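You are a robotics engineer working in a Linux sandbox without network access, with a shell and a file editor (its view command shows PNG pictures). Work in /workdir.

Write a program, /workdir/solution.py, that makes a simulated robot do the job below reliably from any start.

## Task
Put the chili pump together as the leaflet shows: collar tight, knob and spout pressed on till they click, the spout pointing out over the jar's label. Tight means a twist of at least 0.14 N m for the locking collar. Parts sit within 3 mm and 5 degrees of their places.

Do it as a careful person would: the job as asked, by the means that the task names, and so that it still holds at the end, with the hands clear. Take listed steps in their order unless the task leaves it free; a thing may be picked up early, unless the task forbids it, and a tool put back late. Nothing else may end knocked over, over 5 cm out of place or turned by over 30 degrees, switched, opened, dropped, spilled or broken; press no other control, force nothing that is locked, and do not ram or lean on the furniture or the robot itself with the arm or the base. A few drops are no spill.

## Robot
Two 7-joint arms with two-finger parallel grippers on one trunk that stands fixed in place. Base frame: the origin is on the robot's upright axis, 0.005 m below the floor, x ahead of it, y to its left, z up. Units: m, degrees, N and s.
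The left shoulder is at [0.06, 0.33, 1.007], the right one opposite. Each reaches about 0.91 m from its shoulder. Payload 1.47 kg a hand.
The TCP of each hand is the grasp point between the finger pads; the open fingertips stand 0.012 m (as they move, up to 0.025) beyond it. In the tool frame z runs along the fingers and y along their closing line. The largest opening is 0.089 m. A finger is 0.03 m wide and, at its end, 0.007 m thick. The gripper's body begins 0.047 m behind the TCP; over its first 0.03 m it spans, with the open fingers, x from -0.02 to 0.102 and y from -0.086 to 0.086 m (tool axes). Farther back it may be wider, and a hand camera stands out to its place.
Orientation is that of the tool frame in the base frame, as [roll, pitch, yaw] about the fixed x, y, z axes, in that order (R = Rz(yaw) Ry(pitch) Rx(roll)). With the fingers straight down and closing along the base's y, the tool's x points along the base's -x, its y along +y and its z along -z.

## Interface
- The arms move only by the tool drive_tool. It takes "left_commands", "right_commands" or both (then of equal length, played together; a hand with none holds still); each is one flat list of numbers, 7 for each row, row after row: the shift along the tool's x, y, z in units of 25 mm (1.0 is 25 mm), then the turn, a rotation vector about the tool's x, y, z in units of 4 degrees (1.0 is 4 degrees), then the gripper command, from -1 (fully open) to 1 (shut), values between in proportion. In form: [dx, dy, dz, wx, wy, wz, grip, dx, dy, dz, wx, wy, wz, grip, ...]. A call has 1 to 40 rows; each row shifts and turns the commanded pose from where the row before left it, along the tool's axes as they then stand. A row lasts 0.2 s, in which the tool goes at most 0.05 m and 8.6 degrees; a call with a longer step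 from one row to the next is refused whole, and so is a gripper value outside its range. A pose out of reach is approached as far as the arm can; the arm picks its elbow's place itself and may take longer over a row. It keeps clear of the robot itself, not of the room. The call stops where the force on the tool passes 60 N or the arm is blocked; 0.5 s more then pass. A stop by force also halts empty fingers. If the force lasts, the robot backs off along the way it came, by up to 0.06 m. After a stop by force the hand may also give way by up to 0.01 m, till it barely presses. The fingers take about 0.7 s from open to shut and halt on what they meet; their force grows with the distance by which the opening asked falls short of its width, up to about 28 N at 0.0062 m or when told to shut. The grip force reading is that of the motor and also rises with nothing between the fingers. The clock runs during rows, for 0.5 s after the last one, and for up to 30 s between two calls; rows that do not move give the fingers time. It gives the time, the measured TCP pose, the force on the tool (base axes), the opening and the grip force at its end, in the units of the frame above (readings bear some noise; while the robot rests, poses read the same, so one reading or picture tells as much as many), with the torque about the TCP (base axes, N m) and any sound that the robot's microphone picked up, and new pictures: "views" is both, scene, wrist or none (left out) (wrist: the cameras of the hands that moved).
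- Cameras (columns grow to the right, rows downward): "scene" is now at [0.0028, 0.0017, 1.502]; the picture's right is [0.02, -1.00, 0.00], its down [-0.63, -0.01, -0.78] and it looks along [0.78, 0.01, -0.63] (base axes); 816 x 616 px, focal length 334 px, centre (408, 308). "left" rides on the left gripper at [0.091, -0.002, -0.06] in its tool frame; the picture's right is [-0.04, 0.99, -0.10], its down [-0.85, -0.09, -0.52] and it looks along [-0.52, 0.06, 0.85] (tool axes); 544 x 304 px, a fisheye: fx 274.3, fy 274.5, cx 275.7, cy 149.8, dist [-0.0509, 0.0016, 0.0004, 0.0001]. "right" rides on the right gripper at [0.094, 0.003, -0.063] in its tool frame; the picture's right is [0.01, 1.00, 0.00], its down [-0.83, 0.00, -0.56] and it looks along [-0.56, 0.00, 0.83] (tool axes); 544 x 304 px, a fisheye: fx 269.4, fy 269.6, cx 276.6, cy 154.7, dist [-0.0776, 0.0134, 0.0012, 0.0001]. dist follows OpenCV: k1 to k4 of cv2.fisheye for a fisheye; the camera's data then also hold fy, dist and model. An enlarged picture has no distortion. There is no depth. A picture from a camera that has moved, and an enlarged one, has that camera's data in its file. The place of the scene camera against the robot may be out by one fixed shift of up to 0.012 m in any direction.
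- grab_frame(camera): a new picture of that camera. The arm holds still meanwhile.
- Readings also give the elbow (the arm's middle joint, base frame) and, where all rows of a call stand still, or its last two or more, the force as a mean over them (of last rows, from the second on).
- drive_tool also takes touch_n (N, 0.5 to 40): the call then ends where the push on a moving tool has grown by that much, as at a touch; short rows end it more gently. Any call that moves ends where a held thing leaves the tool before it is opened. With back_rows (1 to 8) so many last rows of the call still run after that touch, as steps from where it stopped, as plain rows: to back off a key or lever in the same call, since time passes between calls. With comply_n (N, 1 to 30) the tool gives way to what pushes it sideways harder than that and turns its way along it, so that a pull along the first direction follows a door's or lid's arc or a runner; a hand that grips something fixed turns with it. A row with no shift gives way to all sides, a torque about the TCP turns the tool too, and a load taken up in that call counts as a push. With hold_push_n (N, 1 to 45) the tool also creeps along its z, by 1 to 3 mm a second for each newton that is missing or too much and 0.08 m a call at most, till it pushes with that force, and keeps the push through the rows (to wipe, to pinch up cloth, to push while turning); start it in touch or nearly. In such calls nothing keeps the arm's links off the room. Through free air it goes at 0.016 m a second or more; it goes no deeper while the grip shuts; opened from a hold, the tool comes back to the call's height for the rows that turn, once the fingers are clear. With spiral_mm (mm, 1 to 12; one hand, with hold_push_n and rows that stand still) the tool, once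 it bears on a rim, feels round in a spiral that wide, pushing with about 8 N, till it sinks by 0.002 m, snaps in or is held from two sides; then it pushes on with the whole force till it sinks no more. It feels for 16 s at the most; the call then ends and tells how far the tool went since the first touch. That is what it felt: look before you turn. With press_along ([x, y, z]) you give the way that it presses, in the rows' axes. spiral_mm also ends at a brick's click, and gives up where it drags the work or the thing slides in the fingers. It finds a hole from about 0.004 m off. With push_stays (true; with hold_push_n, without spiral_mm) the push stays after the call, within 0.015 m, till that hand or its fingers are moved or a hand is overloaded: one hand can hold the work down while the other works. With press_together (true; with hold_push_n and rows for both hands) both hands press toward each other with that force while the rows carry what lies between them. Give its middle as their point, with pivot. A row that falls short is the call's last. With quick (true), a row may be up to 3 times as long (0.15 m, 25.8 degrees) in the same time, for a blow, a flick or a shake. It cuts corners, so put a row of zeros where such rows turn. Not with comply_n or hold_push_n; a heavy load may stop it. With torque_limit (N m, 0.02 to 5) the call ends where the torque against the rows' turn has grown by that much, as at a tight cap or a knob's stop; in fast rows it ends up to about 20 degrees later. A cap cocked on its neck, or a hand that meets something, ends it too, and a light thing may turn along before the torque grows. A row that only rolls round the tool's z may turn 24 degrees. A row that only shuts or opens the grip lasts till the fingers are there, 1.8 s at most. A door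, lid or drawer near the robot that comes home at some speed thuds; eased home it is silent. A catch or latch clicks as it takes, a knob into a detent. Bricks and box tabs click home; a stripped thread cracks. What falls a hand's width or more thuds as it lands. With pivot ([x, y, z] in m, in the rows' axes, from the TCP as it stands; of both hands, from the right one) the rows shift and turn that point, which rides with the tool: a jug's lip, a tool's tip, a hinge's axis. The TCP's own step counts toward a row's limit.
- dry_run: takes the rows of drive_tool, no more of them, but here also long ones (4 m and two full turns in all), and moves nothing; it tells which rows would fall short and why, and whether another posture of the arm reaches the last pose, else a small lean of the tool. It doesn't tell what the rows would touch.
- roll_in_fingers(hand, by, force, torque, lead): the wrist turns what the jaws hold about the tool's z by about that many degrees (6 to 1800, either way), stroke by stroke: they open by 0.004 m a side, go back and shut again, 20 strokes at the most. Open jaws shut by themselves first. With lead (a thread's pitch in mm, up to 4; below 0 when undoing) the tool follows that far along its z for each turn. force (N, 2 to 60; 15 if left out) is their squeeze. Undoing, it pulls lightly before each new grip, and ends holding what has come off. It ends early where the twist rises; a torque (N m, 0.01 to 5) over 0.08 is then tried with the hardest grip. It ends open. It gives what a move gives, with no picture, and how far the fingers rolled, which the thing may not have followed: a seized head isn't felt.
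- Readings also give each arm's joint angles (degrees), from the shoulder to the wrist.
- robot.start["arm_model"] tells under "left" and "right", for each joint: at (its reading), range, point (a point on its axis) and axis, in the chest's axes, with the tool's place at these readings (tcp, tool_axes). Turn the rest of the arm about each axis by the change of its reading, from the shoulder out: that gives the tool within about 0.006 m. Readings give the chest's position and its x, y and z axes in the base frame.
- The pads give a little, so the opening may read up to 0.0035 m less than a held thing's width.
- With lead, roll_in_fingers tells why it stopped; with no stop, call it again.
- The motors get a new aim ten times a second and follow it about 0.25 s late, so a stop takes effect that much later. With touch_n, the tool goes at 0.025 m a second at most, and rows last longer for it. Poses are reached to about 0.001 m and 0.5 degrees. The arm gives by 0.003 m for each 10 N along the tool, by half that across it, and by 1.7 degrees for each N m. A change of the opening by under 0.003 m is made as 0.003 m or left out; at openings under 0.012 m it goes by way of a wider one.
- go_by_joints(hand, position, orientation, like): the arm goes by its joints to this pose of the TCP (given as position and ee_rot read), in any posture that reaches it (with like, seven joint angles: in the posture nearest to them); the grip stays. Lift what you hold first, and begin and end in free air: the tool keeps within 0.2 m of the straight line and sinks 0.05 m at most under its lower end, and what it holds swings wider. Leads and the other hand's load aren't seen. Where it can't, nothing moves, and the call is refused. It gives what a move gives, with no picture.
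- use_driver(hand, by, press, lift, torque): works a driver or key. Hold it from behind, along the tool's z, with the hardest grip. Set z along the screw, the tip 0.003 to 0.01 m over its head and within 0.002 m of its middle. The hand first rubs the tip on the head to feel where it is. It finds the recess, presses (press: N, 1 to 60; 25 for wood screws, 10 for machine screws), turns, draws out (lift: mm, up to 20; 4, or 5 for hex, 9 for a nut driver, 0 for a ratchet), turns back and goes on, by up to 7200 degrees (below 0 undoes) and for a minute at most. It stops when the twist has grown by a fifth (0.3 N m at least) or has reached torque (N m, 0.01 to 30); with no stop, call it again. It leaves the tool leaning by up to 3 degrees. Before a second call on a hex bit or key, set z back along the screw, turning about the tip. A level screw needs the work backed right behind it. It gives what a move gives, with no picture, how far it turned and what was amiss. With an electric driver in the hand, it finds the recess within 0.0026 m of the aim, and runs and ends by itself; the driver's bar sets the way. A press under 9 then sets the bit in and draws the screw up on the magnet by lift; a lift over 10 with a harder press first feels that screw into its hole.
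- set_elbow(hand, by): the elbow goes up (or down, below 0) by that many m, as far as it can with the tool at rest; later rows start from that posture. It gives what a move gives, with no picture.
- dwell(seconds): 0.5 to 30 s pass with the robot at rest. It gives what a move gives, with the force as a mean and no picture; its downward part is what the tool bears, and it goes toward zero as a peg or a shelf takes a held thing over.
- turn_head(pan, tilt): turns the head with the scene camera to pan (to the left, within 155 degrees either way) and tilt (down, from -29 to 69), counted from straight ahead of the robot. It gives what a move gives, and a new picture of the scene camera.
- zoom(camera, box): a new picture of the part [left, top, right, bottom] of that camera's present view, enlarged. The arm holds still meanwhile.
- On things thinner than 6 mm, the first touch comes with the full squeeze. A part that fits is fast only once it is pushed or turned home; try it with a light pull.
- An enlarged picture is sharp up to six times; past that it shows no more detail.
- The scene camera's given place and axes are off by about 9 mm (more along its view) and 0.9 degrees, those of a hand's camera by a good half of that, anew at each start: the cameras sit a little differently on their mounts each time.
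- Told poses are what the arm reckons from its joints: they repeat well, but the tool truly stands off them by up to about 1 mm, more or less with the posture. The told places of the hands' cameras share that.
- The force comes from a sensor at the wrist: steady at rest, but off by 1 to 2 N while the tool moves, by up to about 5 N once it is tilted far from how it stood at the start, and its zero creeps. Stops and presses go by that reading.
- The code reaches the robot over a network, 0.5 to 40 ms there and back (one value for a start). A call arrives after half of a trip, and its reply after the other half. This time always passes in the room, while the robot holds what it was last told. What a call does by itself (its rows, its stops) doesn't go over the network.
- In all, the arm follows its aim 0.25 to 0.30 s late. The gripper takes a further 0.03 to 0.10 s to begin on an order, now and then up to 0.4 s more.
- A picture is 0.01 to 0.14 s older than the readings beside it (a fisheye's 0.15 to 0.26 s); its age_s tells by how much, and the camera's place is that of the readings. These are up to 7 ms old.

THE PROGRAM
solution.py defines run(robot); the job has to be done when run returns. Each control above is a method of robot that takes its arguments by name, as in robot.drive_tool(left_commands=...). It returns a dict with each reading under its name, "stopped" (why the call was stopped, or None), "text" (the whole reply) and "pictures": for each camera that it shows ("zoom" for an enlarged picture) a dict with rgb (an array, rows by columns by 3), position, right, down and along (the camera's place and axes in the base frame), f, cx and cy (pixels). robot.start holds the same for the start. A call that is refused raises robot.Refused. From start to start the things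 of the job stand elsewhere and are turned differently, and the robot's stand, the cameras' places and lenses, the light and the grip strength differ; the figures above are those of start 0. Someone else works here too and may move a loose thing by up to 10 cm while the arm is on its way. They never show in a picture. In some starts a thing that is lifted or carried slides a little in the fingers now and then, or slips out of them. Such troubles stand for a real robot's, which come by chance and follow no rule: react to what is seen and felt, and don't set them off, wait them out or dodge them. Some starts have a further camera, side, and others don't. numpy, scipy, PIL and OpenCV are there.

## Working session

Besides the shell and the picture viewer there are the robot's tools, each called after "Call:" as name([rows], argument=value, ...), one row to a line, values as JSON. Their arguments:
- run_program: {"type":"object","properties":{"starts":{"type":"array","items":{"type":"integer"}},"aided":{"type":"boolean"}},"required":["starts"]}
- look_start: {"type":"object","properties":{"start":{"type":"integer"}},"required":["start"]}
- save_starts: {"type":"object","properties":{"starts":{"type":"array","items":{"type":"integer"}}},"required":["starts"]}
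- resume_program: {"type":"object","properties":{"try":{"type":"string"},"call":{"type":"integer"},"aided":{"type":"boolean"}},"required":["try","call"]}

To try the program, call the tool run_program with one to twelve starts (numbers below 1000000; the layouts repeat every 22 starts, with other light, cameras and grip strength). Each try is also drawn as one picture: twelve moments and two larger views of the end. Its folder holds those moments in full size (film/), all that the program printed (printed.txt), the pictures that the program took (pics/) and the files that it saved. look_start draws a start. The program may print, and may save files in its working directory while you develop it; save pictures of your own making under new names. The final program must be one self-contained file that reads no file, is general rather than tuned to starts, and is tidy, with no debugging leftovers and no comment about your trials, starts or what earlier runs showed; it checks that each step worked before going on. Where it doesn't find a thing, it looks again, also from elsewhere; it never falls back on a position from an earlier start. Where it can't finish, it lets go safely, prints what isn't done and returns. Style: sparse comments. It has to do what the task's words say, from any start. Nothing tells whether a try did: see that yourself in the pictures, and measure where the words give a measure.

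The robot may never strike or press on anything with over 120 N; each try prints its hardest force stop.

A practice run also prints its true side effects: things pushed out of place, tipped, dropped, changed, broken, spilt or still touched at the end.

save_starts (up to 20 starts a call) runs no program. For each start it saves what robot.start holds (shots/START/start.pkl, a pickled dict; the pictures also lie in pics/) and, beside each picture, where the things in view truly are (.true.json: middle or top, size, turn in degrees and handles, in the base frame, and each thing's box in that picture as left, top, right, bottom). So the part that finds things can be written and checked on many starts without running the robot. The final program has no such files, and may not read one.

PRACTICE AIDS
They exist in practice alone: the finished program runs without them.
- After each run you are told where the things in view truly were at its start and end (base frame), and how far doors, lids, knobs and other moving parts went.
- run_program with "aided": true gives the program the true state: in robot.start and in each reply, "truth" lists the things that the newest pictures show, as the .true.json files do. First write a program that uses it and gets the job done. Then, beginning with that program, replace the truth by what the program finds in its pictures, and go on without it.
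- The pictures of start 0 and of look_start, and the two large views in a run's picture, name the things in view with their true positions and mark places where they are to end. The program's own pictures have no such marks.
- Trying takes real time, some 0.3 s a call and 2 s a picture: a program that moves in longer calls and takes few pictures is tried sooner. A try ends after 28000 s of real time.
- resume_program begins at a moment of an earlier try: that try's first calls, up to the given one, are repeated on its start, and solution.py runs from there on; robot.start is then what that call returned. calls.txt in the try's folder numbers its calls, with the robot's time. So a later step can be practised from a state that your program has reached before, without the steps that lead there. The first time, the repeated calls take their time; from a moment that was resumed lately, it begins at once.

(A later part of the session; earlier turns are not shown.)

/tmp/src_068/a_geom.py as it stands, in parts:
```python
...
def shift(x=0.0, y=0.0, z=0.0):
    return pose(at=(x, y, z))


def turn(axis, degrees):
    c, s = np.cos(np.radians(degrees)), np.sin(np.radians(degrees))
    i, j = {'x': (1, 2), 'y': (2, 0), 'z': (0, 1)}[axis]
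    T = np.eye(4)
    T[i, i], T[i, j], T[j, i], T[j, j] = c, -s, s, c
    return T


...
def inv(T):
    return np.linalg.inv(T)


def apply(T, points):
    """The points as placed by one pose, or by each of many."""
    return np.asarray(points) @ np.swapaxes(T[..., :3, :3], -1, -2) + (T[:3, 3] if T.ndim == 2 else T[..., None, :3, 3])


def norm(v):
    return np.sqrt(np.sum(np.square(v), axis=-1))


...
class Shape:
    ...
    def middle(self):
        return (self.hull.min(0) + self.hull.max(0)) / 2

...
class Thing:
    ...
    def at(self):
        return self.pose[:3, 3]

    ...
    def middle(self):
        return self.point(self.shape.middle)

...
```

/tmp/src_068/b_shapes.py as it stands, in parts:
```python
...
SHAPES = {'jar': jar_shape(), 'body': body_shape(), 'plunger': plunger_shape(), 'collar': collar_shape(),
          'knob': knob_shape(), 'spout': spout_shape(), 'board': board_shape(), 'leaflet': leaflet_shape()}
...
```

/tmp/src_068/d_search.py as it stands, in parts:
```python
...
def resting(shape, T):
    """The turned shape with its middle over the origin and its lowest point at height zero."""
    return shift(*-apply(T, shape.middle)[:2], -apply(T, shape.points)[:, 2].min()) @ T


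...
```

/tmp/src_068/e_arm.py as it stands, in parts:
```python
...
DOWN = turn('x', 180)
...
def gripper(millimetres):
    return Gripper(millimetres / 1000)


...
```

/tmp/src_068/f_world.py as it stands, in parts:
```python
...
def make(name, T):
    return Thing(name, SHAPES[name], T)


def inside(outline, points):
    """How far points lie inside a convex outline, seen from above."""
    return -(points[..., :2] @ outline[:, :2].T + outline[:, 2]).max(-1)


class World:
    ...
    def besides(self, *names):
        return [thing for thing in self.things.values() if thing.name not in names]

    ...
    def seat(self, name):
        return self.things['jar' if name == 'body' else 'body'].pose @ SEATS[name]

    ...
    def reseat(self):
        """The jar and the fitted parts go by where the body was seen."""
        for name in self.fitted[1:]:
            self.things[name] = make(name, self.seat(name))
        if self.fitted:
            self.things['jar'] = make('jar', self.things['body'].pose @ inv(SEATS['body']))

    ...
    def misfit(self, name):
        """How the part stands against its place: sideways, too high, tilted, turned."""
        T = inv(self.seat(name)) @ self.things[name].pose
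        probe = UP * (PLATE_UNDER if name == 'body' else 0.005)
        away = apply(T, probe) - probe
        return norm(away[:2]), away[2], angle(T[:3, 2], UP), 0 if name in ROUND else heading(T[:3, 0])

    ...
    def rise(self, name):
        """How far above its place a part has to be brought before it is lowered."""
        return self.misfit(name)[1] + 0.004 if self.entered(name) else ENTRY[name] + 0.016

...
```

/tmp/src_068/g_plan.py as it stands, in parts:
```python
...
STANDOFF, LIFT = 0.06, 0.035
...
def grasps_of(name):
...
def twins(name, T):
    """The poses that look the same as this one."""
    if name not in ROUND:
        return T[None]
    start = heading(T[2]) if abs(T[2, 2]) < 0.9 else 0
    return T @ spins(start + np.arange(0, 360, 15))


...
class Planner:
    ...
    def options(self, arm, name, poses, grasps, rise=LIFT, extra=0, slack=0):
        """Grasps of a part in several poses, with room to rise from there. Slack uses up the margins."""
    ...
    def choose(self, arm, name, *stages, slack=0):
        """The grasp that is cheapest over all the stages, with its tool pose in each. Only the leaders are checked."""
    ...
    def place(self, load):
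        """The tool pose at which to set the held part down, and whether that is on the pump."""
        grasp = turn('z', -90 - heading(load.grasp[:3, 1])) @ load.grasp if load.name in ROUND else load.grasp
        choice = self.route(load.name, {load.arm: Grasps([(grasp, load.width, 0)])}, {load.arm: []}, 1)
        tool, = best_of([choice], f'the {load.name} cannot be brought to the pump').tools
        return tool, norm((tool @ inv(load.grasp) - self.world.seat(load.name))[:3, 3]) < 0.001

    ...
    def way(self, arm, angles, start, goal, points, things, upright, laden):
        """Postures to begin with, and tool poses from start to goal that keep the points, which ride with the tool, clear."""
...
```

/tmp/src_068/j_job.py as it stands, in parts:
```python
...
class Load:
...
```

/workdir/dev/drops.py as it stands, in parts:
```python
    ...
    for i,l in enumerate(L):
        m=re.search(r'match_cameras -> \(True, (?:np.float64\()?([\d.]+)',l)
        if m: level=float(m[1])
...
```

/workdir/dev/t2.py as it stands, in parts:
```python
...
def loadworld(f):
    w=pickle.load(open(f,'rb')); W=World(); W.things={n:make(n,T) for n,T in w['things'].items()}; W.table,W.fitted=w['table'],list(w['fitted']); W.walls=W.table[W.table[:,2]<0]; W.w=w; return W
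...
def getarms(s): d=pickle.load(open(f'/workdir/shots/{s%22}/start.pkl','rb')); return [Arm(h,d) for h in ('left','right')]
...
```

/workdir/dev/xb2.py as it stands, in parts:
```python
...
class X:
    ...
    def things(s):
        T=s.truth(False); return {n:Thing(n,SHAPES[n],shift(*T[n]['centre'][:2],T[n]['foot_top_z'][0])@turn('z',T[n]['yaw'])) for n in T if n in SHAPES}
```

View /workdir/view/a.png

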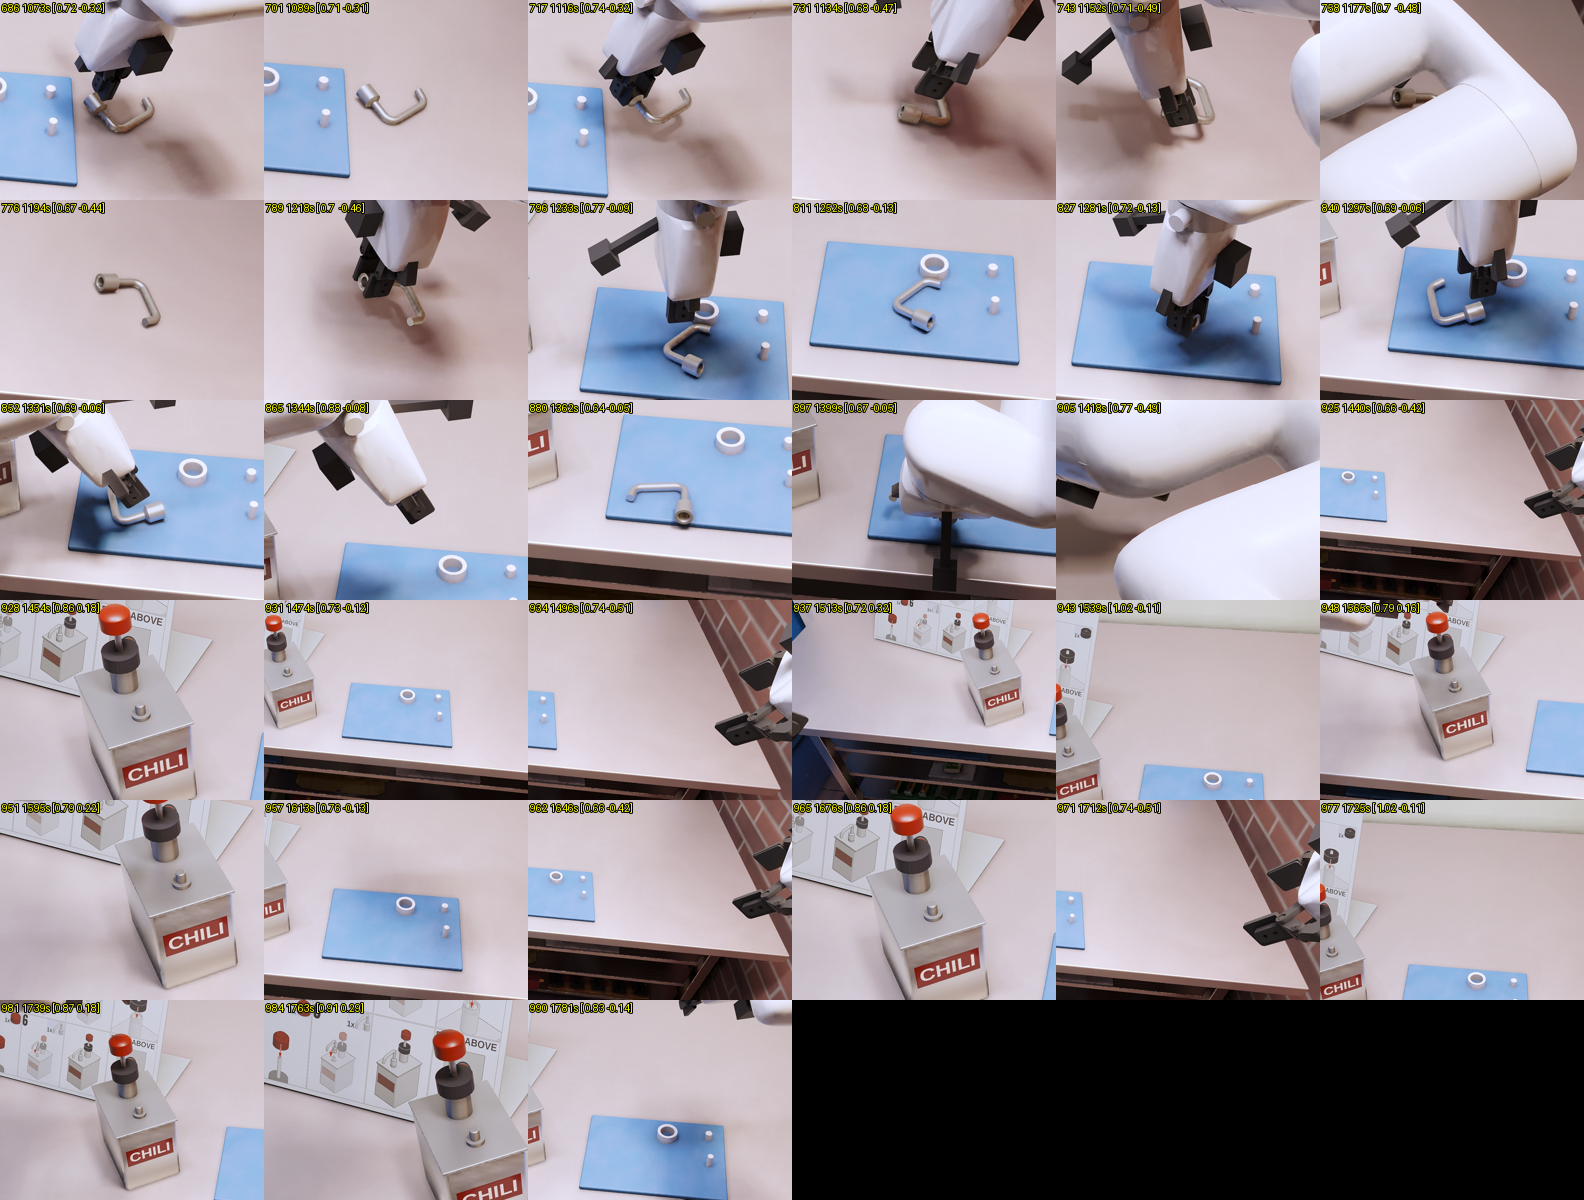

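```bash
cd /workdir && sed -n 1,310p src/g_plan.py
```

```text
# ---------------------------------------------------------------- choosing grasps and ways

SPARE = 0.012  # the fingers open this much wider than a part
STANDOFF, LIFT = 0.06, 0.035


class Grasps:
    """Tool poses in a part's frame, with the width that each grips and a cost."""

    def __init__(self, rows):
        self.poses, self.widths, self.costs = (np.array(column) for column in zip(*rows))

    def __getitem__(self, kept):
        return Grasps(zip(self.poses[kept], self.widths[kept], self.costs[kept]))

    def cheapest(self, cost, count):
        """So many of the cheapest grasps for each direction of the hand."""
        directions = np.unique(self.poses[:, :3, :3].round(3) + 0, axis=0, return_inverse=True)[1].ravel()
        order = np.argsort(cost)[:max(1, np.isfinite(cost).sum())]
        return self[np.concatenate([order[directions[order] == k][:count] for k in np.unique(directions)])]

    def free(self):
        return Grasps(zip(self.poses, self.widths, 0 * self.costs))


def pinches(handle, width, half_length, depths, azimuths, extra=lambda azimuth: 0):
    """The ways to pinch a cylinder that lies along the handle's z."""
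    line = np.outer(np.linspace(-half_length, half_length, 15), UP)
    for tilt, aside, depth in itertools.product(range(-140, 141, 10), (-0.008, -0.004, 0, 0.004, 0.008), depths):
        pad = turn('y', tilt) @ DOWN @ shift(aside, 0, depth)
        x, _, z = apply(inv(pad), line).T
        covered = np.mean((np.abs(x) < 0.0135) & (z < -0.001) & (z > -0.04))
        cost = 3 * (1 - covered) ** 2 + 15 * abs(aside) + 0.3 * (1 - depth / max(depths))
        for azimuth in azimuths:
            yield handle @ turn('z', azimuth) @ pad @ shift(z=-fingertip(width)), width, cost + extra(azimuth)


def opened(width):
    return gripper(round((width + SPARE) * 1000))


@functools.lru_cache(None)
def grasps_of(name):
    shallow = (0.003, 0.0055, 0.008)
    if name == 'body':  # it swings in the fingers unless they close along its long side
        rows = pinches(shift(0, BARREL_Y, 0.143), 0.032, 0.019, (0.012, 0.02), range(0, 360, 20),
                       lambda azimuth: 7 * abs(np.sin(np.radians(azimuth))))
    elif name == 'spout':
        tube = pose(rotation(swing(UP, SPOUT_PATH[6] - SPOUT_PATH[5])), SPOUT_PATH[5:7].mean(0))
        rows = [*pinches(shift(z=0.012), 0.022, 0.008, (0.001, *shallow), np.add.outer((0, 180), (-30, -15, 0, 15, 30, 90)).ravel()),
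                *pinches(tube, 0.010, 0.012, (0.003,), (-9, 9, 171, 189), lambda azimuth: 3)]
    else:
        height, width, half_length, depths = {'plunger': (0.088, 0.008, 0.012, (0.004, 0.008, 0.014)),
                                              'collar': (0.011, 0.044, 0.008, shallow),
                                              'knob': (0.011, 0.036, 0.007, shallow)}[name]
        rows = pinches(shift(z=height), width, half_length, depths, [0])
    return Grasps([row for row in rows if SHAPES[name].distance(apply(row[0], opened(row[1]).points)).min() > 0.003])


def twins(name, T):
    """The poses that look the same as this one."""
    if name not in ROUND:
        return T[None]
    start = heading(T[2]) if abs(T[2, 2]) < 0.9 else 0
    return T @ spins(start + np.arange(0, 360, 15))


class Options:
    """Tool poses and costs: a row for each pose of a part, a column for each grasp. The costs are hopeful till checked."""

    def __init__(self, tools, cost, widths):
        self.tools, self.cost, self.widths = tools, cost, widths
        self.checked = np.zeros(cost.shape, bool)

    def joined(self, other):
        return Options(np.vstack([self.tools, other.tools]), np.vstack([self.cost, other.cost]), self.widths)


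class Choice:
    def __init__(self, cost=np.inf, arm=None, tools=(), width=None, slack=0):
        self.cost, self.arm, self.tools, self.width, self.slack = cost, arm, tools, width, slack


def best_of(choices, complaint):
    best = min(choices, key=lambda choice: choice.cost)
    if not best.arm:
        raise Trouble(complaint)
    return best


class Planner:
    def __init__(self, world, arms):
        self.world, self.arms, self.chance = world, arms, np.random.default_rng(0)
        self.tried = []  # tool poses already used on this part: a second try is better made another way

    def options(self, arm, name, poses, grasps, rise=LIFT, extra=0, slack=0):
        """Grasps of a part in several poses, with room to rise from there. Slack uses up the margins."""
        tools = poses[:, None] @ grasps.poses
        cost = np.where(tools[..., 2, 2] < -0.25 + 0.15 * slack, grasps.costs + np.reshape(extra, (-1, 1)), np.inf)
        for move, ease, weight in ((lambda T: T, 0, 0.6), (lambda T: shift(z=rise) @ T, 0.2, 0.4), (backed, 0.4, 0.01)):
            left = np.isfinite(cost)
            cost[left] += weight * arm.strain(move(tools[left]), ease + 0.5 * slack)
        for ends in (tools[left], backed(tools[left])):
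            cost[left] += np.where(self.world.forearm_clear(arm, ends, self.world.tall(name)), 0, np.inf)
        for tool in self.tried:
            cost[left] += (norm(tools[left][:, :3] - tool[:3]).max(1) < 0.35) * (norm(tools[left][:, :3, 3] - tool[:3, 3]) < 0.015)
        for width in np.unique(grasps.widths):
            left = np.isfinite(cost) & (grasps.widths == width)
            free = self.world.hand_clearance(closing(tools[left], width), opened(width).corners, self.world.besides(name))
            cost[left] += np.where(free > 0.001 - 0.004 * slack, np.maximum(1 - free / 0.004, 0) ** 2, np.inf)
        return Options(tools, cost, grasps.widths)

    def tightness(self, name, tool, width, slack=0):
        """A cost for how close the opened hand comes to things on its way in."""
        way = np.array([backed(tool, distance) for distance in (0, 0.012, 0.03, STANDOFF)])
        free = self.world.hand_clearance(way, opened(width).points, self.world.besides(name))
        if free.min() < 0.001 - 0.004 * slack:
            return np.inf
        return 1.5 * max(1 - free[1:].min() / 0.01, 0) ** 2 + 2 * max(1 - free[0] / 0.0025, 0)

    def choose(self, arm, name, *stages, slack=0):
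        """The grasp that is cheapest over all the stages, with its tool pose in each. Only the leaders are checked."""
        for _ in range(300):
            totals = sum(stage.cost.min(0) for stage in stages)
            leaders = [column for column in np.argsort(totals)[:6] if np.isfinite(totals[column])]
            cells = [(stage, (stage.cost[:, column].argmin(), column)) for column in leaders for stage in stages]
            if not leaders:
                break
            if all(stage.checked[cell] for stage, cell in cells[:len(stages)]):
                tools = [stage.tools[cell] for stage, cell in cells[:len(stages)]]
                return Choice(totals[leaders[0]], arm, tools, stages[0].widths[leaders[0]], slack)
            for stage, cell in cells:
                if not stage.checked[cell]:
                    stage.cost[cell] += self.tightness(name, stage.tools[cell], stage.widths[cell[1]], slack)
                    stage.checked[cell] = True
        return Choice()

    def at_pump(self, arm, name, grasps, slack=0):
        return self.options(arm, name, twins(name, self.world.seat(name)), grasps, self.world.rise(name), 0, slack)

    def settled(self, name, options):
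        """The options' costs, after a check of them all."""
        for width in np.unique(options.widths):
            left = np.isfinite(options.cost) & (options.widths == width)
            free = [self.world.hand_clearance(some, opened(width).points, self.world.besides(name))
                    for some in np.array_split(options.tools[left], 1 + left.sum() // 300)]
            options.cost[left] += np.where(np.concatenate(free) > 0.0015, 0, np.inf)
        return options.cost

    def stopovers(self, name):
        """Poses in which the part may be let go on the table, and what it costs to bring it from there to the pump."""
        shape, grasps = SHAPES[name], grasps_of(name)
        places, crowding = self.world.handy_places(name, self.arms)
        if name == 'spout':  # stood on its tube a little past upright, it tips over to its other side
            stands = {side * 99: {side * 99: 0, side * 160: 2, side * 169: 3} for side in (1, -1)}
        elif name in ROUND and self.world.things[name].pose[2, 2] < 0.7:
            stands = {a: {a + tip: abs(a) / 30 + abs(tip) / 5 for tip in (0, -9, 9)} for a in (0, 90, -90)}
        else:
            stands = {0: {0: 0}}
        stances = np.array([resting(shape, turn('y', a)) for a in stands])
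        low = np.array([apply(stances @ closing(grasp, width), opened(width).corners)[..., 2].min(1).max()
                        for grasp, width in zip(grasps.poses, grasps.widths)])
        useless = np.isinf(np.min([self.at_pump(arm, name, grasps).cost for arm in self.arms], axis=(0, 1)))
        grasps = grasps.cheapest(np.where(low > 0.002, grasps.costs + useless, np.inf), 2)
        poses = (places @ stances[:, None, None]).reshape(-1, 4, 4)
        looks = poses[:, :3, 2 * (name in ROUND):].reshape(len(poses), -1)
        alike = norm(looks[:, None] - looks) < 0.002
        releases = [(k, resting(shape, turn('y', a)), extra) for k, stand in enumerate(stands.values()) for a, extra in stand.items()]
        stops = shift(z=0.003) @ np.array([places @ T for _, T, _ in releases]).reshape(-1, 4, 4)
        picks = [self.settled(name, self.options(arm, name, poses, grasps)) for arm in self.arms]
        drops = [self.options(arm, name, stops, grasps.free()).cost for arm in self.arms]
        ends = [self.settled(name, self.at_pump(arm, name, grasps.free())).min(0) for arm in self.arms]
        for _ in range(4):
            onward = np.min([pick + end for pick, end in zip(picks, ends)], axis=(0, 2))
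            onward = np.where(alike, onward, np.inf).min(1).reshape(len(stands), *places.shape[:2])
            onward = np.minimum(onward + 2, (onward + np.roll(onward, 1, -1) + np.roll(onward, -1, -1)) / 3)
            costs = np.ravel([onward[k] + 1.5 + extra + (1 + extra) * crowding for k, _, extra in releases])
            ends = [np.minimum(end, (drop + costs[:, None]).min(0) + 4 * (name == 'body')) for end, drop in zip(ends, drops)]
        return stops[np.isfinite(costs)], costs[np.isfinite(costs)]

    def route(self, name, holds, picks, slack=0):
        """The best way to the pump with one of these grasps or, if that is awkward, to a stopover."""
        ends = {arm: self.at_pump(arm, name, grasps, slack) for arm, grasps in holds.items()}
        choices = [self.choose(arm, name, *picks[arm], ends[arm], slack=slack) for arm in holds]
        if min(choice.cost for choice in choices) > (9 if name == 'spout' else 4) + 4 * slack:
            poses, costs = self.stopovers(name)
            for arm, grasps in holds.items():
                stops = ends[arm].joined(self.options(arm, name, poses, grasps, LIFT, costs, slack))
                choices.append(self.choose(arm, name, *picks[arm], stops, slack=slack))
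        return min(choices, key=lambda choice: choice.cost)

    def pick(self, name, slack=0):
        """How to take a part so that it can be brought on its way; if need be, with less margin."""
        self.world.rest_on_table(name)
        part, grasps, holds, picks = self.world.things[name], grasps_of(name), {}, {}
        for arm in self.arms:
            cost = self.options(arm, name, twins(name, part.pose), grasps, slack=slack).cost.min(0)
            if name == 'body':
                cost += arm.strain(lifted(part) @ grasps.poses, slack)
            kept = grasps.cheapest(cost, 8)
            holds[arm], picks[arm] = kept.free(), [self.options(arm, name, twins(name, part.pose), kept, slack=slack)]
        choice = self.route(name, holds, picks, slack)
        if not choice.arm and slack >= 1:
            raise Lost(f'no hand can take the {name}')
        return choice if choice.arm else self.pick(name, slack + 0.5)

    def place(self, load):
        """The tool pose at which to set the held part down, and whether that is on the pump."""
        grasp = turn('z', -90 - heading(load.grasp[:3, 1])) @ load.grasp if load.name in ROUND else load.grasp
        choice = self.route(load.name, {load.arm: Grasps([(grasp, load.width, 0)])}, {load.arm: []}, 1)
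        tool, = best_of([choice], f'the {load.name} cannot be brought to the pump').tools
        return tool, norm((tool @ inv(load.grasp) - self.world.seat(load.name))[:3, 3]) < 0.001

    def lay_aside(self, load):
        """The tool pose at which to lay the held part on a free spot nearby."""
        spots, _ = self.world.free_spots(load.name)
        spots = spots[np.argsort(norm(spots - self.world.things[load.name].at))[:60:6]]
        poses = np.array([shift(*spot) @ resting(SHAPES[load.name], spin @ tilt)
                          for spot in spots for tilt in rests(load.name) for spin in spins(range(0, 360, 20))])
        options = self.options(load.arm, load.name, poses, Grasps([(load.grasp, load.width, 0)]), slack=1)
        return best_of([self.choose(load.arm, load.name, options, slack=1)], f'there is no room for the {load.name}').tools[0]

    def astride(self, slack):
        """The best way to grip the fitted spout's bend from above, with the fingertips on its shoulder."""
        seat = self.world.seat('spout')[None]
        grasps = Grasps([(shift(z=0.027) @ turn('x', lean) @ shift(y=0.00025 * lean) @ spin @ DOWN @ shift(z=-fingertip(0.01)),
                          0.01, abs(lean - 20) / 30) for lean in range(-15, 56, 5) for spin in spins((90, -90))])
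        return min((self.choose(arm, 'spout', self.options(arm, 'spout', seat, grasps, 0, 0, slack), slack=slack) for arm in self.arms),
                   key=lambda choice: choice.cost)

    def elbow_room(self, arm, angles, tools):
        """Postures to pass through first, so that the arm then follows the tools within its ranges and clear of the walls."""
        track = [arm.swings(angles).reshape(-1, 7)]
        for tool in tools[::2]:
            track.append(arm.follow(track[-1], tool))
        spines = arm.chain(np.vstack(track))[0].reshape(len(track), -1, 2, 6, 3)
        track = np.reshape(track, (len(track), -1, 2, 7))
        rooms, leeways = inside(self.world.walls, spines).min(-1) - ARM_RADIUS, arm.leeway(track)
        fine = (rooms > min(rooms[0, 0, 0] - 0.003, 0)) & (leeways > min(leeways[0, 0, 0] - 0.5, 1))
        possible = np.logical_and.accumulate(fine[0] & (leeways[0] >= min(leeways[0, 0, 0], 7))) & fine.all(0)
        possible &= np.abs(np.diff(track, axis=0)).max((0, 3)) < 15  # no whirl through a singular posture
        excesses = [norm(spines[-1, :, :, 2] - arm.posture(tools[-1])[0]) / 0.14, np.abs(track[-1, :, :, 2]) / 60, (15 - leeways[-1]) / 6]
        cost = (0.3 * np.arange(len(possible))[:, None] + (np.maximum(excesses, 0) ** 2).sum(0)
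                + (np.maximum(0.05 - rooms, 0) ** 2).mean(0) / 0.02 ** 2)
        steps, side = np.unravel_index(np.where(possible, cost, np.inf).argmin(), cost.shape)
        return track[0, 1:steps + 1, side] if possible.any() else None

    def routes(self, arm, a, b, laden):
        """Key coordinates from a to b, the best first. A load is carried low; an empty hand keeps well over things."""
        low, span = min(a[2], b[2]), norm((b - a)[:2])
        wanted = 0.04 if laden else max(min(max(a[2], b[2]), self.world.level + 0.3) - low, 0)
        share, spin, found = abs((b[2] > a[2]) - min(0.15 / (span + 1e-6), 0.5)), wrap(b[6] - a[6]), []
        sags = (None, share, share / 2) if laden else (None,)  # how much of the spin is done where a low stretch ends
        for lap, lift, hop, pull, lean, sag in itertools.product((0, 1), (wanted, 0, 0.08, 0.13, 0.2, 0.28), (0, 0.035, 0.09),
                                                                 (0, 0.06, 0.13, 0.22), (1, 0), sags):
            keys = np.array([a, a, b, b])
            keys[2:, 6] = a[6] + spin - 360 * lap * np.sign(spin)
            outward = keys[1:3, :2] - arm.shoulder[:2]
            keys[1:3, :2] -= pull * unit(outward) * (norm(outward)[:, None] > 0.4)
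            keys[1:3, 2] = np.maximum(keys[1:3, 2] + hop, low + lift)
            keys[1:3, 3:6] *= lean
            keys = np.insert(keys, 2, keys[1] + share * (keys[2] - keys[1]), 0)
            if sag:
                keys[2, 2], keys[2, 6] = keys[1:4, 2].min(), keys[1, 6] + sag * (keys[3, 6] - keys[1, 6])
            height = (keys[2, 2] if laden else keys[1:4, 2].min()) - low
            detour = (2 + 4 * laden) * pull + 0.36 * lap + 0.2 * (1 - lean) + 1.2 * abs(height - wanted)
            found.append((norm(np.diff(keys[:, :3], axis=0)).sum() + detour, keys))
        return [keys for _, keys in sorted(found, key=lambda route: route[0])]

    def way(self, arm, angles, start, goal, points, things, upright, laden):
        """Postures to begin with, and tool poses from start to goal that keep the points, which ride with the tool, clear."""
        world = self.world
        ends = world.hand_clearance(np.array([start, goal]), points, things) - 0.003
        routes = self.routes(arm, coordinates(start, upright), coordinates(goal, upright), laden)
        for care, keys in itertools.product((1, 0.4), routes):
            tools = traced(keys, upright)
            fine = np.isfinite(arm.strain(tools, 1)) & world.forearm_clear(arm, tools, things)
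            first = fine.argmax()
            if first < 30 / care and fine[first:].all() and arm.posture(tools[first])[5] * arm.roll_sign * angles[6] > -120 ** 2:
                some = tools[::3]
                wanted = np.min([end + 0.15 * care * norm(some[:, :3, 3] - T[:3, 3]) for end, T in zip(ends, (start, goal))], 0)
                if all((world.hand_clearance(some[k::4], points, things) > np.minimum(wanted[k::4], 0.022 * care)).all() for k in range(4)):
                    postures = self.elbow_room(arm, angles, tools)
                    if postures is not None:
                        return postures, tools
        raise NoWay('there is no clear way')

    def way_back(self, arm, angles, home, points, things):
        """Postures that lead a cornered arm, by its joints, back to where it rested."""
        world = self.world
        shares = np.linspace(0, 1, 3 * int(np.abs(home - angles).max() / 15) + 7)[:, None]
        for spread in np.linspace(0, 45, 400):
            track = angles + shares * (home - angles) + np.sin(np.pi * shares) * self.chance.normal(0, spread, 7)
            spines, _, tools = arm.chain(track)
            rooms = np.c_[world.hand_clearance(tools, points, things), inside(world.walls, spines).min(1) - ARM_RADIUS,
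                          world.clearance(spines[:, 2:] - 0.05 * UP, things).min(1), arm.leeway(track) / 200, arm.room(tools),
                          np.c_[spines[:, 4:, 0], tools[:, 0, 3]].min(1) - arm.shoulder[0] - 0.08]
            if (rooms > np.minimum(rooms[[0, -1]].min(0) - 0.002, 0.03)).all():
                return track[3::3]
        raise NoWay('there is no way back')


def backed(tools, distance=STANDOFF):
    return tools @ shift(z=-distance)


def closing(tools, width):
    """Where the opened hand would reach as far as the fingertips do once they are closed on the part."""
```

```bash
cd /workdir && cat dev/why.py | head -30; cat dev/t10.py | head -40; for d in 045_start129 046_start142 057_start173; do ls runs/$d/w*pick.pkl | tail -1; done; cat runs/*/printed.txt | grep Stopped | sort | uniq -c
```

```text
from t2 import *
import collections
def why(W,arm,angles,start,goal,points,things,upright,*a):
    P=Planner(W,[arm]); tr=globals()['traced']; seen=[]
    def traced(k,u):
        t=tr(k,u); seen.append((k,t)); return t
    Planner.way.__globals__['traced']=traced
    try: r=P.way(arm,angles,start,goal,points,things,upright,*a); print('OK',len(seen),len(r[0]))
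    except Trouble: print('none')
    print('angles',angles,'start',np.round(arm.posture(start)[2:],3),'goal',np.round(arm.posture(goal)[2:],3),'ends',W.hand_clearance(np.array([start,goal]),points,things))
    rng=lambda m:''.join('x' if b.any() else '.' for b in np.array_split(m,24))
    for k,t in seen[:3]+seen[3::max(1,len(seen)//12)]:
        _,_,st,tw,be,ro=arm.posture(t); c=W.hand_clearance(t,points,things)
        print(f"up{k[1,2]-k[0,2]:.2f} pull{norm(k[1,:2]-k[0,:2]):.2f} spin{k[-1,6]-k[0,6]:4.0f} n{len(t)}",rng(np.isinf(arm.strain(t,1))),rng(~W.forearm_clear(arm,t,things)),rng(c<.022),f"st {st.min():.2f}-{st.max():.3f} tw {tw.max():.0f} be {be.min():.0f}-{be.max():.0f} ro {abs(ro).max():.0f} c {c.min():.3f}")
if __name__=='__main__':
    d=glob.glob(f'/workdir/runs/{sys.argv[1]}')[0]; s=int(d.split('start')[-1]); W=loadworld(f'{d}/w{sys.argv[2]}_way.pkl'); n,angles,start,goal,points,names,a=pickle.load(open(f'{d}/y{sys.argv[2]}.pkl','rb'))
    why(W,getarms(s%22)[n=='right'],angles,start,goal,points,[W.things[k] for k in names if k in W.things],*a)
# how high loads are carried on logged carries
from t2 import *
def one(f):
    s=int(f.split('start')[1].split('/')[0]); W=loadworld(f); arms=getarms(s); P=Planner(W,arms); w=W.w
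    an,name,grasp,width=w['load']; k=('left','right').index(an); arm=arms[k]; L=Load(arm,name,grasp,width)
    if W.misfit(name)[0]<.03: return
    g=turn('z', -90 - heading(grasp[:3, 1])) @ grasp if name in ROUND else grasp
    c=P.choose(arm,name,P.at_pump(arm,name,Grasps([(g,width,0)]),1),slack=1)
    if c.cost>8: return
    tool=c.tools[0]; grasp=inv(W.seat(name))@tool; start=w['tools'][k]
    goal=shift(z=float(os.environ.get('H',.12)) if name=='spout' else W.rise(name))@tool
    if name=='spout': goal=shift(*-float(os.environ.get('B',0))*W.seat(name)[:3,1])@goal
    points=np.vstack([gripper(round(width*1000)).points,apply(inv(grasp),SHAPES[name].points)]); t0=time.time()
    try: _,tools=P.way(arm,w['angles'][k],start,goal,points,W.besides(name),grasp if name=='body' else DOWN,True)
    except NoWay: return name,s,np.nan,np.nan,time.time()-t0
    h=apply(tools@inv(grasp),SHAPES[name].points)[...,2].min(1)-W.level
    return name,s,h.mean(),h.sum()*.067,time.time()-t0
if __name__=='__main__':
    import multiprocessing as mp
    F=[f for r in ('053','054','057') for f in sorted(glob.glob(f'../runs/{r}_*/w*_place.pkl'))]
    with mp.Pool(2) as p: R=[r for r in p.map(one,F) if r]
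    for n in ORDER:
        r=np.array([x[1:] for x in R if x[0]==n]); print(n,len(r),'noway',np.isnan(r[:,1]).sum(),'mean h',np.nanmean(r[:,1]).round(3),'m*s',np.nanmean(r[:,2]).round(2),'t',r[:,3].max().round(1),' '.join(f'{a%22:.0f}:{b*100:.0f}' for a,b in r[:,:2]))
runs/045_start129/w138_pick.pkl
runs/046_start142/w086_pick.pkl
runs/057_start173/w085_pick.pkl
      1 Stopped: go_by_joints was refused: it found no way there; nothing moved.
      1 Stopped: no hand can bring the plunger to the pump.
      3 Stopped: no hand can bring the spout to the pump.
      1 Stopped: no hand can take the body.
      1 Stopped: no hand can take the collar.
      1 Stopped: no hand can take the plunger.
      6 Stopped: no hand can take the spout.
      1 Stopped: the body could not be fitted.
      3 Stopped: the body was not found.
      3 Stopped: the jar was not found.
      1 Stopped: the knob could not be fitted.
      2 Stopped: the knob does not go home.
      1 Stopped: the knob is not in the fingers.
      1 Stopped: the knob was not found.
      2 Stopped: the label was not seen.
      1 Stopped: the parts board was not found.
      1 Stopped: the plunger could not be fitted.
      3 Stopped: the plunger was not found.
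      1 Stopped: the spout is not in the fingers.
      2 Stopped: the spout was not found.
      5 Stopped: there is no clear way.
      1 Stopped: x.
```

```bash
cd /workdir/dev && sed -n 1,16p t2.py && cat > t12.py <<'E'
# how near the table's front edge loads are carried on logged carries
from t2 import *
def one(f):
    s=int(f.split('start')[1].split('/')[0]); W=loadworld(f); arms=getarms(s%22); P=Planner(W,arms); w=W.w
    an,name,grasp,width=w['load']; k=('left','right').index(an); arm=arms[k]; L=Load(arm,name,grasp,width)
    if W.misfit(name)[0]<.03: return
    try: tool,on=P.place(L)
    except Trouble: return
    if on: grasp=inv(W.seat(name))@tool
    start=w['tools'][k]; goal=shift(z=LIFT if not on else .12 if name=='spout' else W.rise(name))@tool
    points=np.vstack([gripper(round(width*1000)).points,apply(inv(grasp),SHAPES[name].points)])
    try: _,tools=P.way(arm,w['angles'][k],start,goal,points,W.besides(name),grasp if name=='body' else DOWN,True)
    except NoWay: return
    m=apply(tools@inv(grasp),SHAPES[name].middle[None])[:,0]; e=inside(W.table,m)
    return name,s,on,e[0],e[-1],e.min(),(m[:,2].max()-W.level),len(tools)*.067
if __name__=='__main__':
    import multiprocessing as mp
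    F=[f for r in ('054','061','065') for f in sorted(glob.glob(f'../runs/{r}_*/w*_place.pkl'))]
    with mp.Pool(2) as p: R=[r for r in p.map(one,F,1) if r]
    print(len(R),'carries;',sum(not r[2] for r in R),'to stopovers; mean s',np.mean([r[7] for r in R]).round(1))
    for r in R:
        if r[5]<min(r[3],r[4])-.015 or r[5]<.04: print(r[:3],np.round(r[3:],3))
E
timeout 560 python t12.py
```

```text
from lib import *
import time
def loadworld(f):
    w=pickle.load(open(f,'rb')); W=World(); W.things={n:make(n,T) for n,T in w['things'].items()}; W.table,W.fitted=w['table'],list(w['fitted']); W.walls=W.table[W.table[:,2]<0]; W.w=w; return W
def world(s):
    W=loadworld(f'../rec/w{s}.pkl'); T=pickle.load(open(f'../rec/{s}.pkl','rb'))['truth']; T['board']=T['jar']
    for n,t in W.things.items():
        if 0: t.pose=shift(z=T[n]['foot_top_z'][0]-t.point(t.shape.points)[:,2].min())@t.pose
    return W
def getarms(s): d=pickle.load(open(f'/workdir/shots/{s%22}/start.pkl','rb')); return [Arm(h,d) for h in ('left','right')]
def pz(T): return f"{angle(T[:3,2],-UP):.0f}@{heading(T[:3,2]):.0f}"
def one(a):
    s,flip=a
    arms=getarms(s); W=world(s); P=Planner(W,arms); out=f'{s:2}'
    for n in ORDER:
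        t0=time.time()
127 carries; 25 to stopovers; mean s 7.0
('body', 154, np.True_) [0.145 0.135 0.077 0.255 9.648]
('body', 155, np.True_) [0.184 0.201 0.138 0.254 5.762]
('body', 156, np.True_) [0.128 0.147 0.074 0.255 9.112]
('knob', 156, np.True_) [0.023 0.166 0.023 0.292 5.494]
('knob', 158, np.True_) [0.04  0.137 0.04  0.29  7.772]
('body', 159, np.True_) [0.163 0.087 0.027 0.256 8.308]
('collar', 159, np.True_) [0.035 0.088 0.035 0.291 6.097]
('knob', 160, np.True_) [0.026 0.162 0.026 0.292 7.102]
('plunger', 161, np.True_) [0.192 0.168 0.119 0.279 6.231]
('body', 163, np.True_) [ 0.162  0.138 -0.092  0.313 15.611]
('collar', 215, np.True_) [0.025 0.18  0.025 0.288 5.628]
('spout', 215, np.False_) [ 0.113  0.145  0.071  0.247 12.797]
('body', 221, np.True_) [0.186 0.203 0.14  0.256 5.762]
('knob', 160, np.True_) [0.026 0.161 0.026 0.292 7.102]
('collar', 215, np.True_) [0.025 0.181 0.025 0.289 5.628]
('spout', 215, np.False_) [ 0.112  0.16   0.07   0.247 12.73 ]
```

```bash
cd /workdir/dev && cat > t13.py <<'E'
# would sliding the pump free a part that no hand can take?
from t2 import *
def can(W,arms,name,slack=1):
    P=Planner(W,arms); g=grasps_of(name)
    return min(P.choose(a,name,P.options(a,name,twins(name,W.things[name].pose),g,slack=slack),slack=slack).cost for a in arms)
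def moved(W,v):
    V=copy.copy(W); V.things=dict(W.things,body=make('body',shift(*v)@W.things['body'].pose)); V.reseat(); return V
def report(tag,W,arms,name):
    t0=time.time(); p=W.things[name].middle
    print(tag,name,p.round(3),'jar',W.things['jar'].at.round(3),'reach',[norm((p-a.shoulder)[:2]).round(3) for a in arms],'now',can(W,arms,name),'no jar',can(moved(W,(0,3)),arms,name))
    for r in (.04,.08): print('  ',r,[f"{a}:{can(moved(W,r*np.array([np.cos(np.radians(a)),np.sin(np.radians(a))])),arms,name):.1f}" for a in range(0,360,45)],round(time.time()-t0,1))
def w222():
    W=loadworld('../rec/w2.pkl'); W.things['jar']=make('jar',shift(.688,.164,W.level)@turn('z',-39)); W.things['body']=make('body',W.seat('body')); W.fitted=['body']
    W.things['plunger']=make('plunger',shift(.802,.175,W.level)@resting(SHAPES['plunger'],turn('z',-13)@turn('y',90))); return W
if __name__=='__main__':
    report('129',loadworld('../runs/045_start129/w138_pick.pkl'),getarms(129%22),'spout')
    report('173',loadworld('../runs/057_start173/w085_pick.pkl'),getarms(173%22),'spout')
    report('142',loadworld('../runs/046_start142/w086_pick.pkl'),getarms(142%22),'collar')
    for a in (-13,77,167,257):
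        W=w222(); W.things['plunger']=make('plunger',shift(.802,.175,W.level)@resting(SHAPES['plunger'],turn('z',a)@turn('y',90))); report(f'222 {a}',W,getarms(2),'plunger')
E
timeout 500 python t13.py | sed 's/np.float64//g'
```

```text
129 spout [0.956 0.019 0.752] jar [0.729 0.139 0.746] reach [(0.949), (0.962)] now inf no jar inf
   0.04 ['0:inf', '45:inf', '90:inf', '135:inf', '180:inf', '225:inf', '270:inf', '315:inf'] 4.5
   0.08 ['0:inf', '45:inf', '90:inf', '135:inf', '180:inf', '225:inf', '270:inf', '315:inf'] 4.6
173 spout [ 1.026 -0.483  0.756] jar [0.727 0.146 0.745] reach [(1.263), (0.979)] now inf no jar inf
   0.04 ['0:inf', '45:inf', '90:inf', '135:inf', '180:inf', '225:inf', '270:inf', '315:inf'] 0.1
   0.08 ['0:inf', '45:inf', '90:inf', '135:inf', '180:inf', '225:inf', '270:inf', '315:inf'] 0.2
142 collar [0.775 0.198 0.782] jar [0.692 0.163 0.743] reach [(0.728), (0.889)] now inf no jar 0.05435350992901296
   0.04 ['0:inf', '45:inf', '90:inf', '135:inf', '180:7.7', '225:3.2', '270:3.2', '315:inf'] 2.9
   0.08 ['0:inf', '45:inf', '90:inf', '135:5.4', '180:0.5', '225:0.1', '270:0.1', '315:3.2'] 4.9
222 -13 plunger [0.802 0.175 0.755] jar [0.688 0.164 0.743] reach [(0.758), (0.898)] now inf no jar 7.889439978447457
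   0.04 ['0:inf', '45:inf', '90:inf', '135:inf', '180:inf', '225:inf', '270:inf', '315:inf'] 0.6
   0.08 ['0:inf', '45:inf', '90:8.6', '135:8.3', '180:11.5', '225:8.9', '270:8.9', '315:inf'] 1.1
222 77 plunger [0.802 0.175 0.755] jar [0.688 0.164 0.743] reach [(0.758), (0.898)] now inf no jar 4.439801952958307
   0.04 ['0:inf', '45:inf', '90:inf', '135:9.4', '180:6.7', '225:7.1', '270:7.1', '315:inf'] 1.3
   0.08 ['0:inf', '45:inf', '90:inf', '135:6.6', '180:5.7', '225:4.9', '270:5.7', '315:7.1'] 2.5
222 167 plunger [0.802 0.175 0.755] jar [0.688 0.164 0.743] reach [(0.758), (0.898)] now inf no jar 0.5381490469250545
   0.04 ['0:inf', '45:inf', '90:inf', '135:inf', '180:inf', '225:inf', '270:inf', '315:inf'] 2.8
   0.08 ['0:inf', '45:inf', '90:inf', '135:6.1', '180:inf', '225:2.9', '270:6.2', '315:inf'] 4.6
222 257 plunger [0.802 0.175 0.755] jar [0.688 0.164 0.743] reach [(0.758), (0.898)] now inf no jar 0.511907805062349
   0.04 ['0:inf', '45:inf', '90:inf', '135:4.9', '180:7.8', '225:inf', '270:inf', '315:inf'] 1.5
   0.08 ['0:inf', '45:inf', '90:2.9', '135:0.5', '180:2.6', '225:3.1', '270:inf', '315:inf'] 2.7
```

```bash
cd /workdir; sed -n '310,$p' src/g_plan.py; cat dev/t5.py; grep -E "pick ->|place ->| travel " runs/054_start163/log.txt | sed -n '15,20p' | cut -c1-220 | sed 's/np.float64//'
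```

```text
    """Where the opened hand would reach as far as the fingertips do once they are closed on the part."""
    return tools @ shift(z=fingertip(width) - fingertip(width + SPARE))


def lifted(part):
    """The part's pose when just picked up. The body is also stood upright, about its lowest point."""
    if part.name != 'body':
        return shift(z=LIFT) @ part.pose
    points = part.point(part.shape.points)
    low = points[points[:, 2] < points[:, 2].min() + 0.004].mean(0)
    T = shift(*low) @ pose(rotation(swing(part.pose[:3, 2], UP))) @ shift(*-low) @ part.pose
    return shift(z=LIFT + points[:, 2].min() - apply(T, part.shape.points)[:, 2].min()) @ T


def coordinates(tool, upright):
    """Place, lean and spin of a tool pose; upright is the tool's turn when there is neither lean nor spin."""
    R = tool[:3, :3] @ upright[:3, :3].T
    lean = swing(UP, R[:, 2])
    return np.r_[tool[:3, 3], lean, heading(rotation(-lean) @ R[:, 0])]


def traced(keys, upright):
    """Tool poses along the key coordinates, about 5 mm or 1.5 degrees apart."""
    rows = [keys[0]]
    for a, b in zip(keys, keys[1:]):
        change = b - a
        steps = max(norm(change[:3]) / 0.005, (np.degrees(norm(change[3:6])) + abs(change[6])) / 1.5)
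        rows += list(np.linspace(a, b, int(np.ceil(steps)) + 1)[1:])
    rows = np.array(rows)
    tools = spins(rows[:, 6]) @ upright
    tools[:, :3, :3], tools[:, :3, 3] = rotation(rows[:, 3:6]) @ tools[:, :3, :3], rows[:, :3]
    return tools
# kinematic dry run of the whole job on recorded worlds
from t2 import *
class Fake:
    class Refused(Exception): pass
    def __init__(s,k):
        s.start=pickle.load(open(f'/workdir/shots/{k}/start.pkl','rb')); s.arms={a.name:a for a in getarms(k)}
        s.q={n:np.array(s.start[n+'_joint angles'],float) for n in s.arms}; s.T={n:a.chain(s.q[n][None])[2][0] for n,a in s.arms.items()}; s.w={n:OPEN for n in s.arms}; s.hold=0; s.log=[]
    def rep(s):
        r=dict(text='',stopped=None)
        for n,a in s.arms.items():
            T=a.chain(s.q[n][None])[2][0]; r.update({n+'_position':T[:3,3],n+'_ee_rot':Rotation.from_matrix(T[:3,:3]).as_euler('xyz',True),n+'_joint angles':s.q[n],n+'_gripper_width':s.w[n]})
        return r
    def go_by_joints(s,hand,like,**k): s.q[hand]=np.array(like); s.T[hand]=s.arms[hand].chain(s.q[hand][None])[2][0]; return s.rep()
    def drive_tool(s,**k):
        n='left' if 'left_commands' in k else 'right'; a=s.arms[n]; worst=0
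        for r in np.reshape(k[n+'_commands'],(-1,7)):
            G=s.T[n]@pose(rotation(np.radians(r[3:6]*4)),r[:3]*.025)
            for T in straight(s.T[n],G,.01,3)[1:]:
                for i in range(25):
                    q=a.follow(s.q[n][None],T)[0]; s.q[n]=np.clip(q,*a.ranges.T)
                    if (q==s.q[n]).all(): break
            s.T[n]=G; s.w[n]=max((1-r[6])/2*OPEN,s.hold); worst=max(worst,norm(offset(G,a.chain(s.q[n][None])[2][0])*[1,1,1,.1,.1,.1]))
        if worst>.004: s.log.append(f'LAG{worst*1000:.0f}')
        return s.rep()
def one(a):
    k,flip=a; R=Fake(k); J=Job(R); W=J.world; W0=world(k); t0=time.time(); log=R.log; rig=J.rig
    for arm in rig.arms: J.parked.discard(arm); J.park(arm)
    W.things,W.table,W.walls=W0.things,W0.table,W0.walls; rng=np.random.default_rng(k+100*SEED)
    if SEED:
        for n in ('jar',*PARTS):
            for _ in range(50):
                t=W.things[n]; u=make(n,shift(*rng.uniform(-.07,.07,2))@shift(*t.middle)@turn('z',rng.uniform(-1,1)*(25 if n=='jar' else 180))@shift(*-t.middle)@t.pose); p=u.point(u.shape.points); pb=W.past_board(p[p[:,2]<p[:,2].min()+.012])
                u.pose=shift(z=W.level+BOARD_TOP*(pb<0).any()-p[:,2].min())@u.pose; p=u.point(u.shape.points)
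                if ((pb<0).all() or (pb>0).all()) and min(o.distance(p).min() for o in W.besides(n))>-.0005 and min(o.distance(p).min() for o in W.besides(n,'board'))>.01 and inside(W.table,p).min()>.01: W.things[n]=u; break
    J.watch((W.things['jar'].middle+W.things['board'].middle)/2+.04*UP)
    J.find=lambda n:0; J.find_pump=lambda:0; J.eyes.confirm=lambda n:True; J.eyes.compare=lambda *a:[1]; J.look_at_load=J.feel_load
    co=J.close_on
    def close_on(arm,tool,w): R.hold=w; co(arm,tool,w)
    J.close_on=close_on
    def align(h): J.feel_load(); return W.seat(J.load.name)@J.load.grasp
    def sink(home): rig.move(J.load.arm,home); log.append('>'+pz(home)); return True
    def bear(arm,n,h,*a): rig.clicked=True; log.append('B'+arm.name[0]+pz(h))
    def snap(arm,n,h,*a): rig.clicked=True; log.append('POKE'+arm.name[0]+pz(h))
    J.snap=snap
    def set_down(tool):
        L=J.load; n=L.name; J.travel(L.arm,shift(z=LIFT)@tool); rig.move(L.arm,tool); T=tool@inv(L.grasp); log.append(str(T[:2,3].round(2)))
        a=np.degrees(np.arctan2(-T[2,0],T[2,2])); d=(99*np.sign(a) if n=='spout' else round(a/90)*90)-a
        if abs(d)>30: log.append('TOP')
        L.grasp=inv(shift(*apply(T,SHAPES[n].middle)[:2],W.level+BOARD_TOP*(W.past_board(apply(T,SHAPES[n].middle)[None])[0]<0))@resting(SHAPES[n],pose(T[:3,:3])@turn('y',d)))@rig.tool(L.arm); return True
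    def tighten():
        arm,g,w,sw=J.stroke('collar',{-165:0,-105:.4,-60:1,-30:3}); J.travel(arm,backed(W.things['collar'].pose@g)); J.tight=True; log.append(f'{arm.name[0]}{sw}')
    J.align,J.sink,J.bear,J.set_down,J.tighten=align,sink,bear,set_down,tighten; adv=J.advance; lf=J.lift
    def lift(): log.append(J.load.arm.name[0]+pz(rig.tool(J.load.arm))); lf()
    def advance(n):
        try: R.hold=0; return adv(n)
        except Trouble as e: log.append('!'+str(e)[:22].upper()); assert sum(l[0]=='!' for l in log)<4; raise
    J.advance,J.lift=advance,lift
    dr=rig.drive; ex={n:np.zeros(2) for n in ORDER}
    def drive(arm,tools,**k):
        if J.load: h=apply(np.array(tools)@inv(J.load.grasp),SHAPES[J.load.name].points)[...,2].min(1)-W.level; ex[J.load.name]+=[.2*len(h),.2*np.clip((h-.06)/.1,0,None).sum()]
        return dr(arm,tools,**k)
    rig.drive=drive
    for n in ORDER:
        if n in PARTS:
            log.append('|'+n[:2])
            if flip: t=W.things[n]; sp=W.free_spots(n)[0]; sp=sp[norm(sp-t.middle).argmin()]; t.pose=shift(*sp)@resting(t.shape,turn('z',rng.uniform(0,360))@turn('y',flip))
            try: J.install(n); continue
            except (Trouble,AssertionError): log.append('FAIL'); break
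        W.things[n].pose=W.seat(n); W.fitted.append(n)
    else:
        try: J.park(*rig.arms)
        except Trouble: log.append('NOPARK')
    return f'{k:2} '+' '.join(log)+f' {time.time()-t0:.0f}s EX '+' '.join('%.1f'%x for n in ORDER for x in ex[n])
if __name__=='__main__':
  PARTS=os.environ.get('P',' '.join(ORDER)).split(); SEED=int(os.environ.get('S',0))
  for n in PARTS: grasps_of(n)
  import multiprocessing as mp
  with mp.Pool(2) as P:
    for o in P.imap(one,[(k,int(os.environ.get('F',0))) for k in [int(a) for a in sys.argv[1:]] or [k for k in range(22) if os.path.exists(f'../rec/w{k}.pkl')]]): print(o,flush=True)
 162.0   pick -> ('left', (5.95), '[ 0.6773 -0.0449  0.8916] lean 160.0@-96 x@-95.9', '[0.7501 0.3694 0.8846] lean 160.0@-75 x@-75.0') 8.3s
 173.6   travel left [ 0.6794 -0.0245  0.948 ] lean 160.0@-96 x@-95.9
 194.7   place -> ('[0.7505 0.369  0.8848] lean 160.4@-76 x@-75.0', np.False_) 5.0s
 194.7    travel left [0.7505 0.369  0.9198] lean 160.4@-76 x@-75.0
 218.6   pick -> ('left', (3.66), '[0.7511 0.365  0.8797] lean 150.0@85 x@-95.4', '[0.7463 0.1733 0.8982] lean 150.0@-80 x@100.2') 0.1s
 219.9   travel left [0.7483 0.3351 0.9317] lean 150.0@85 x@-95.4
```

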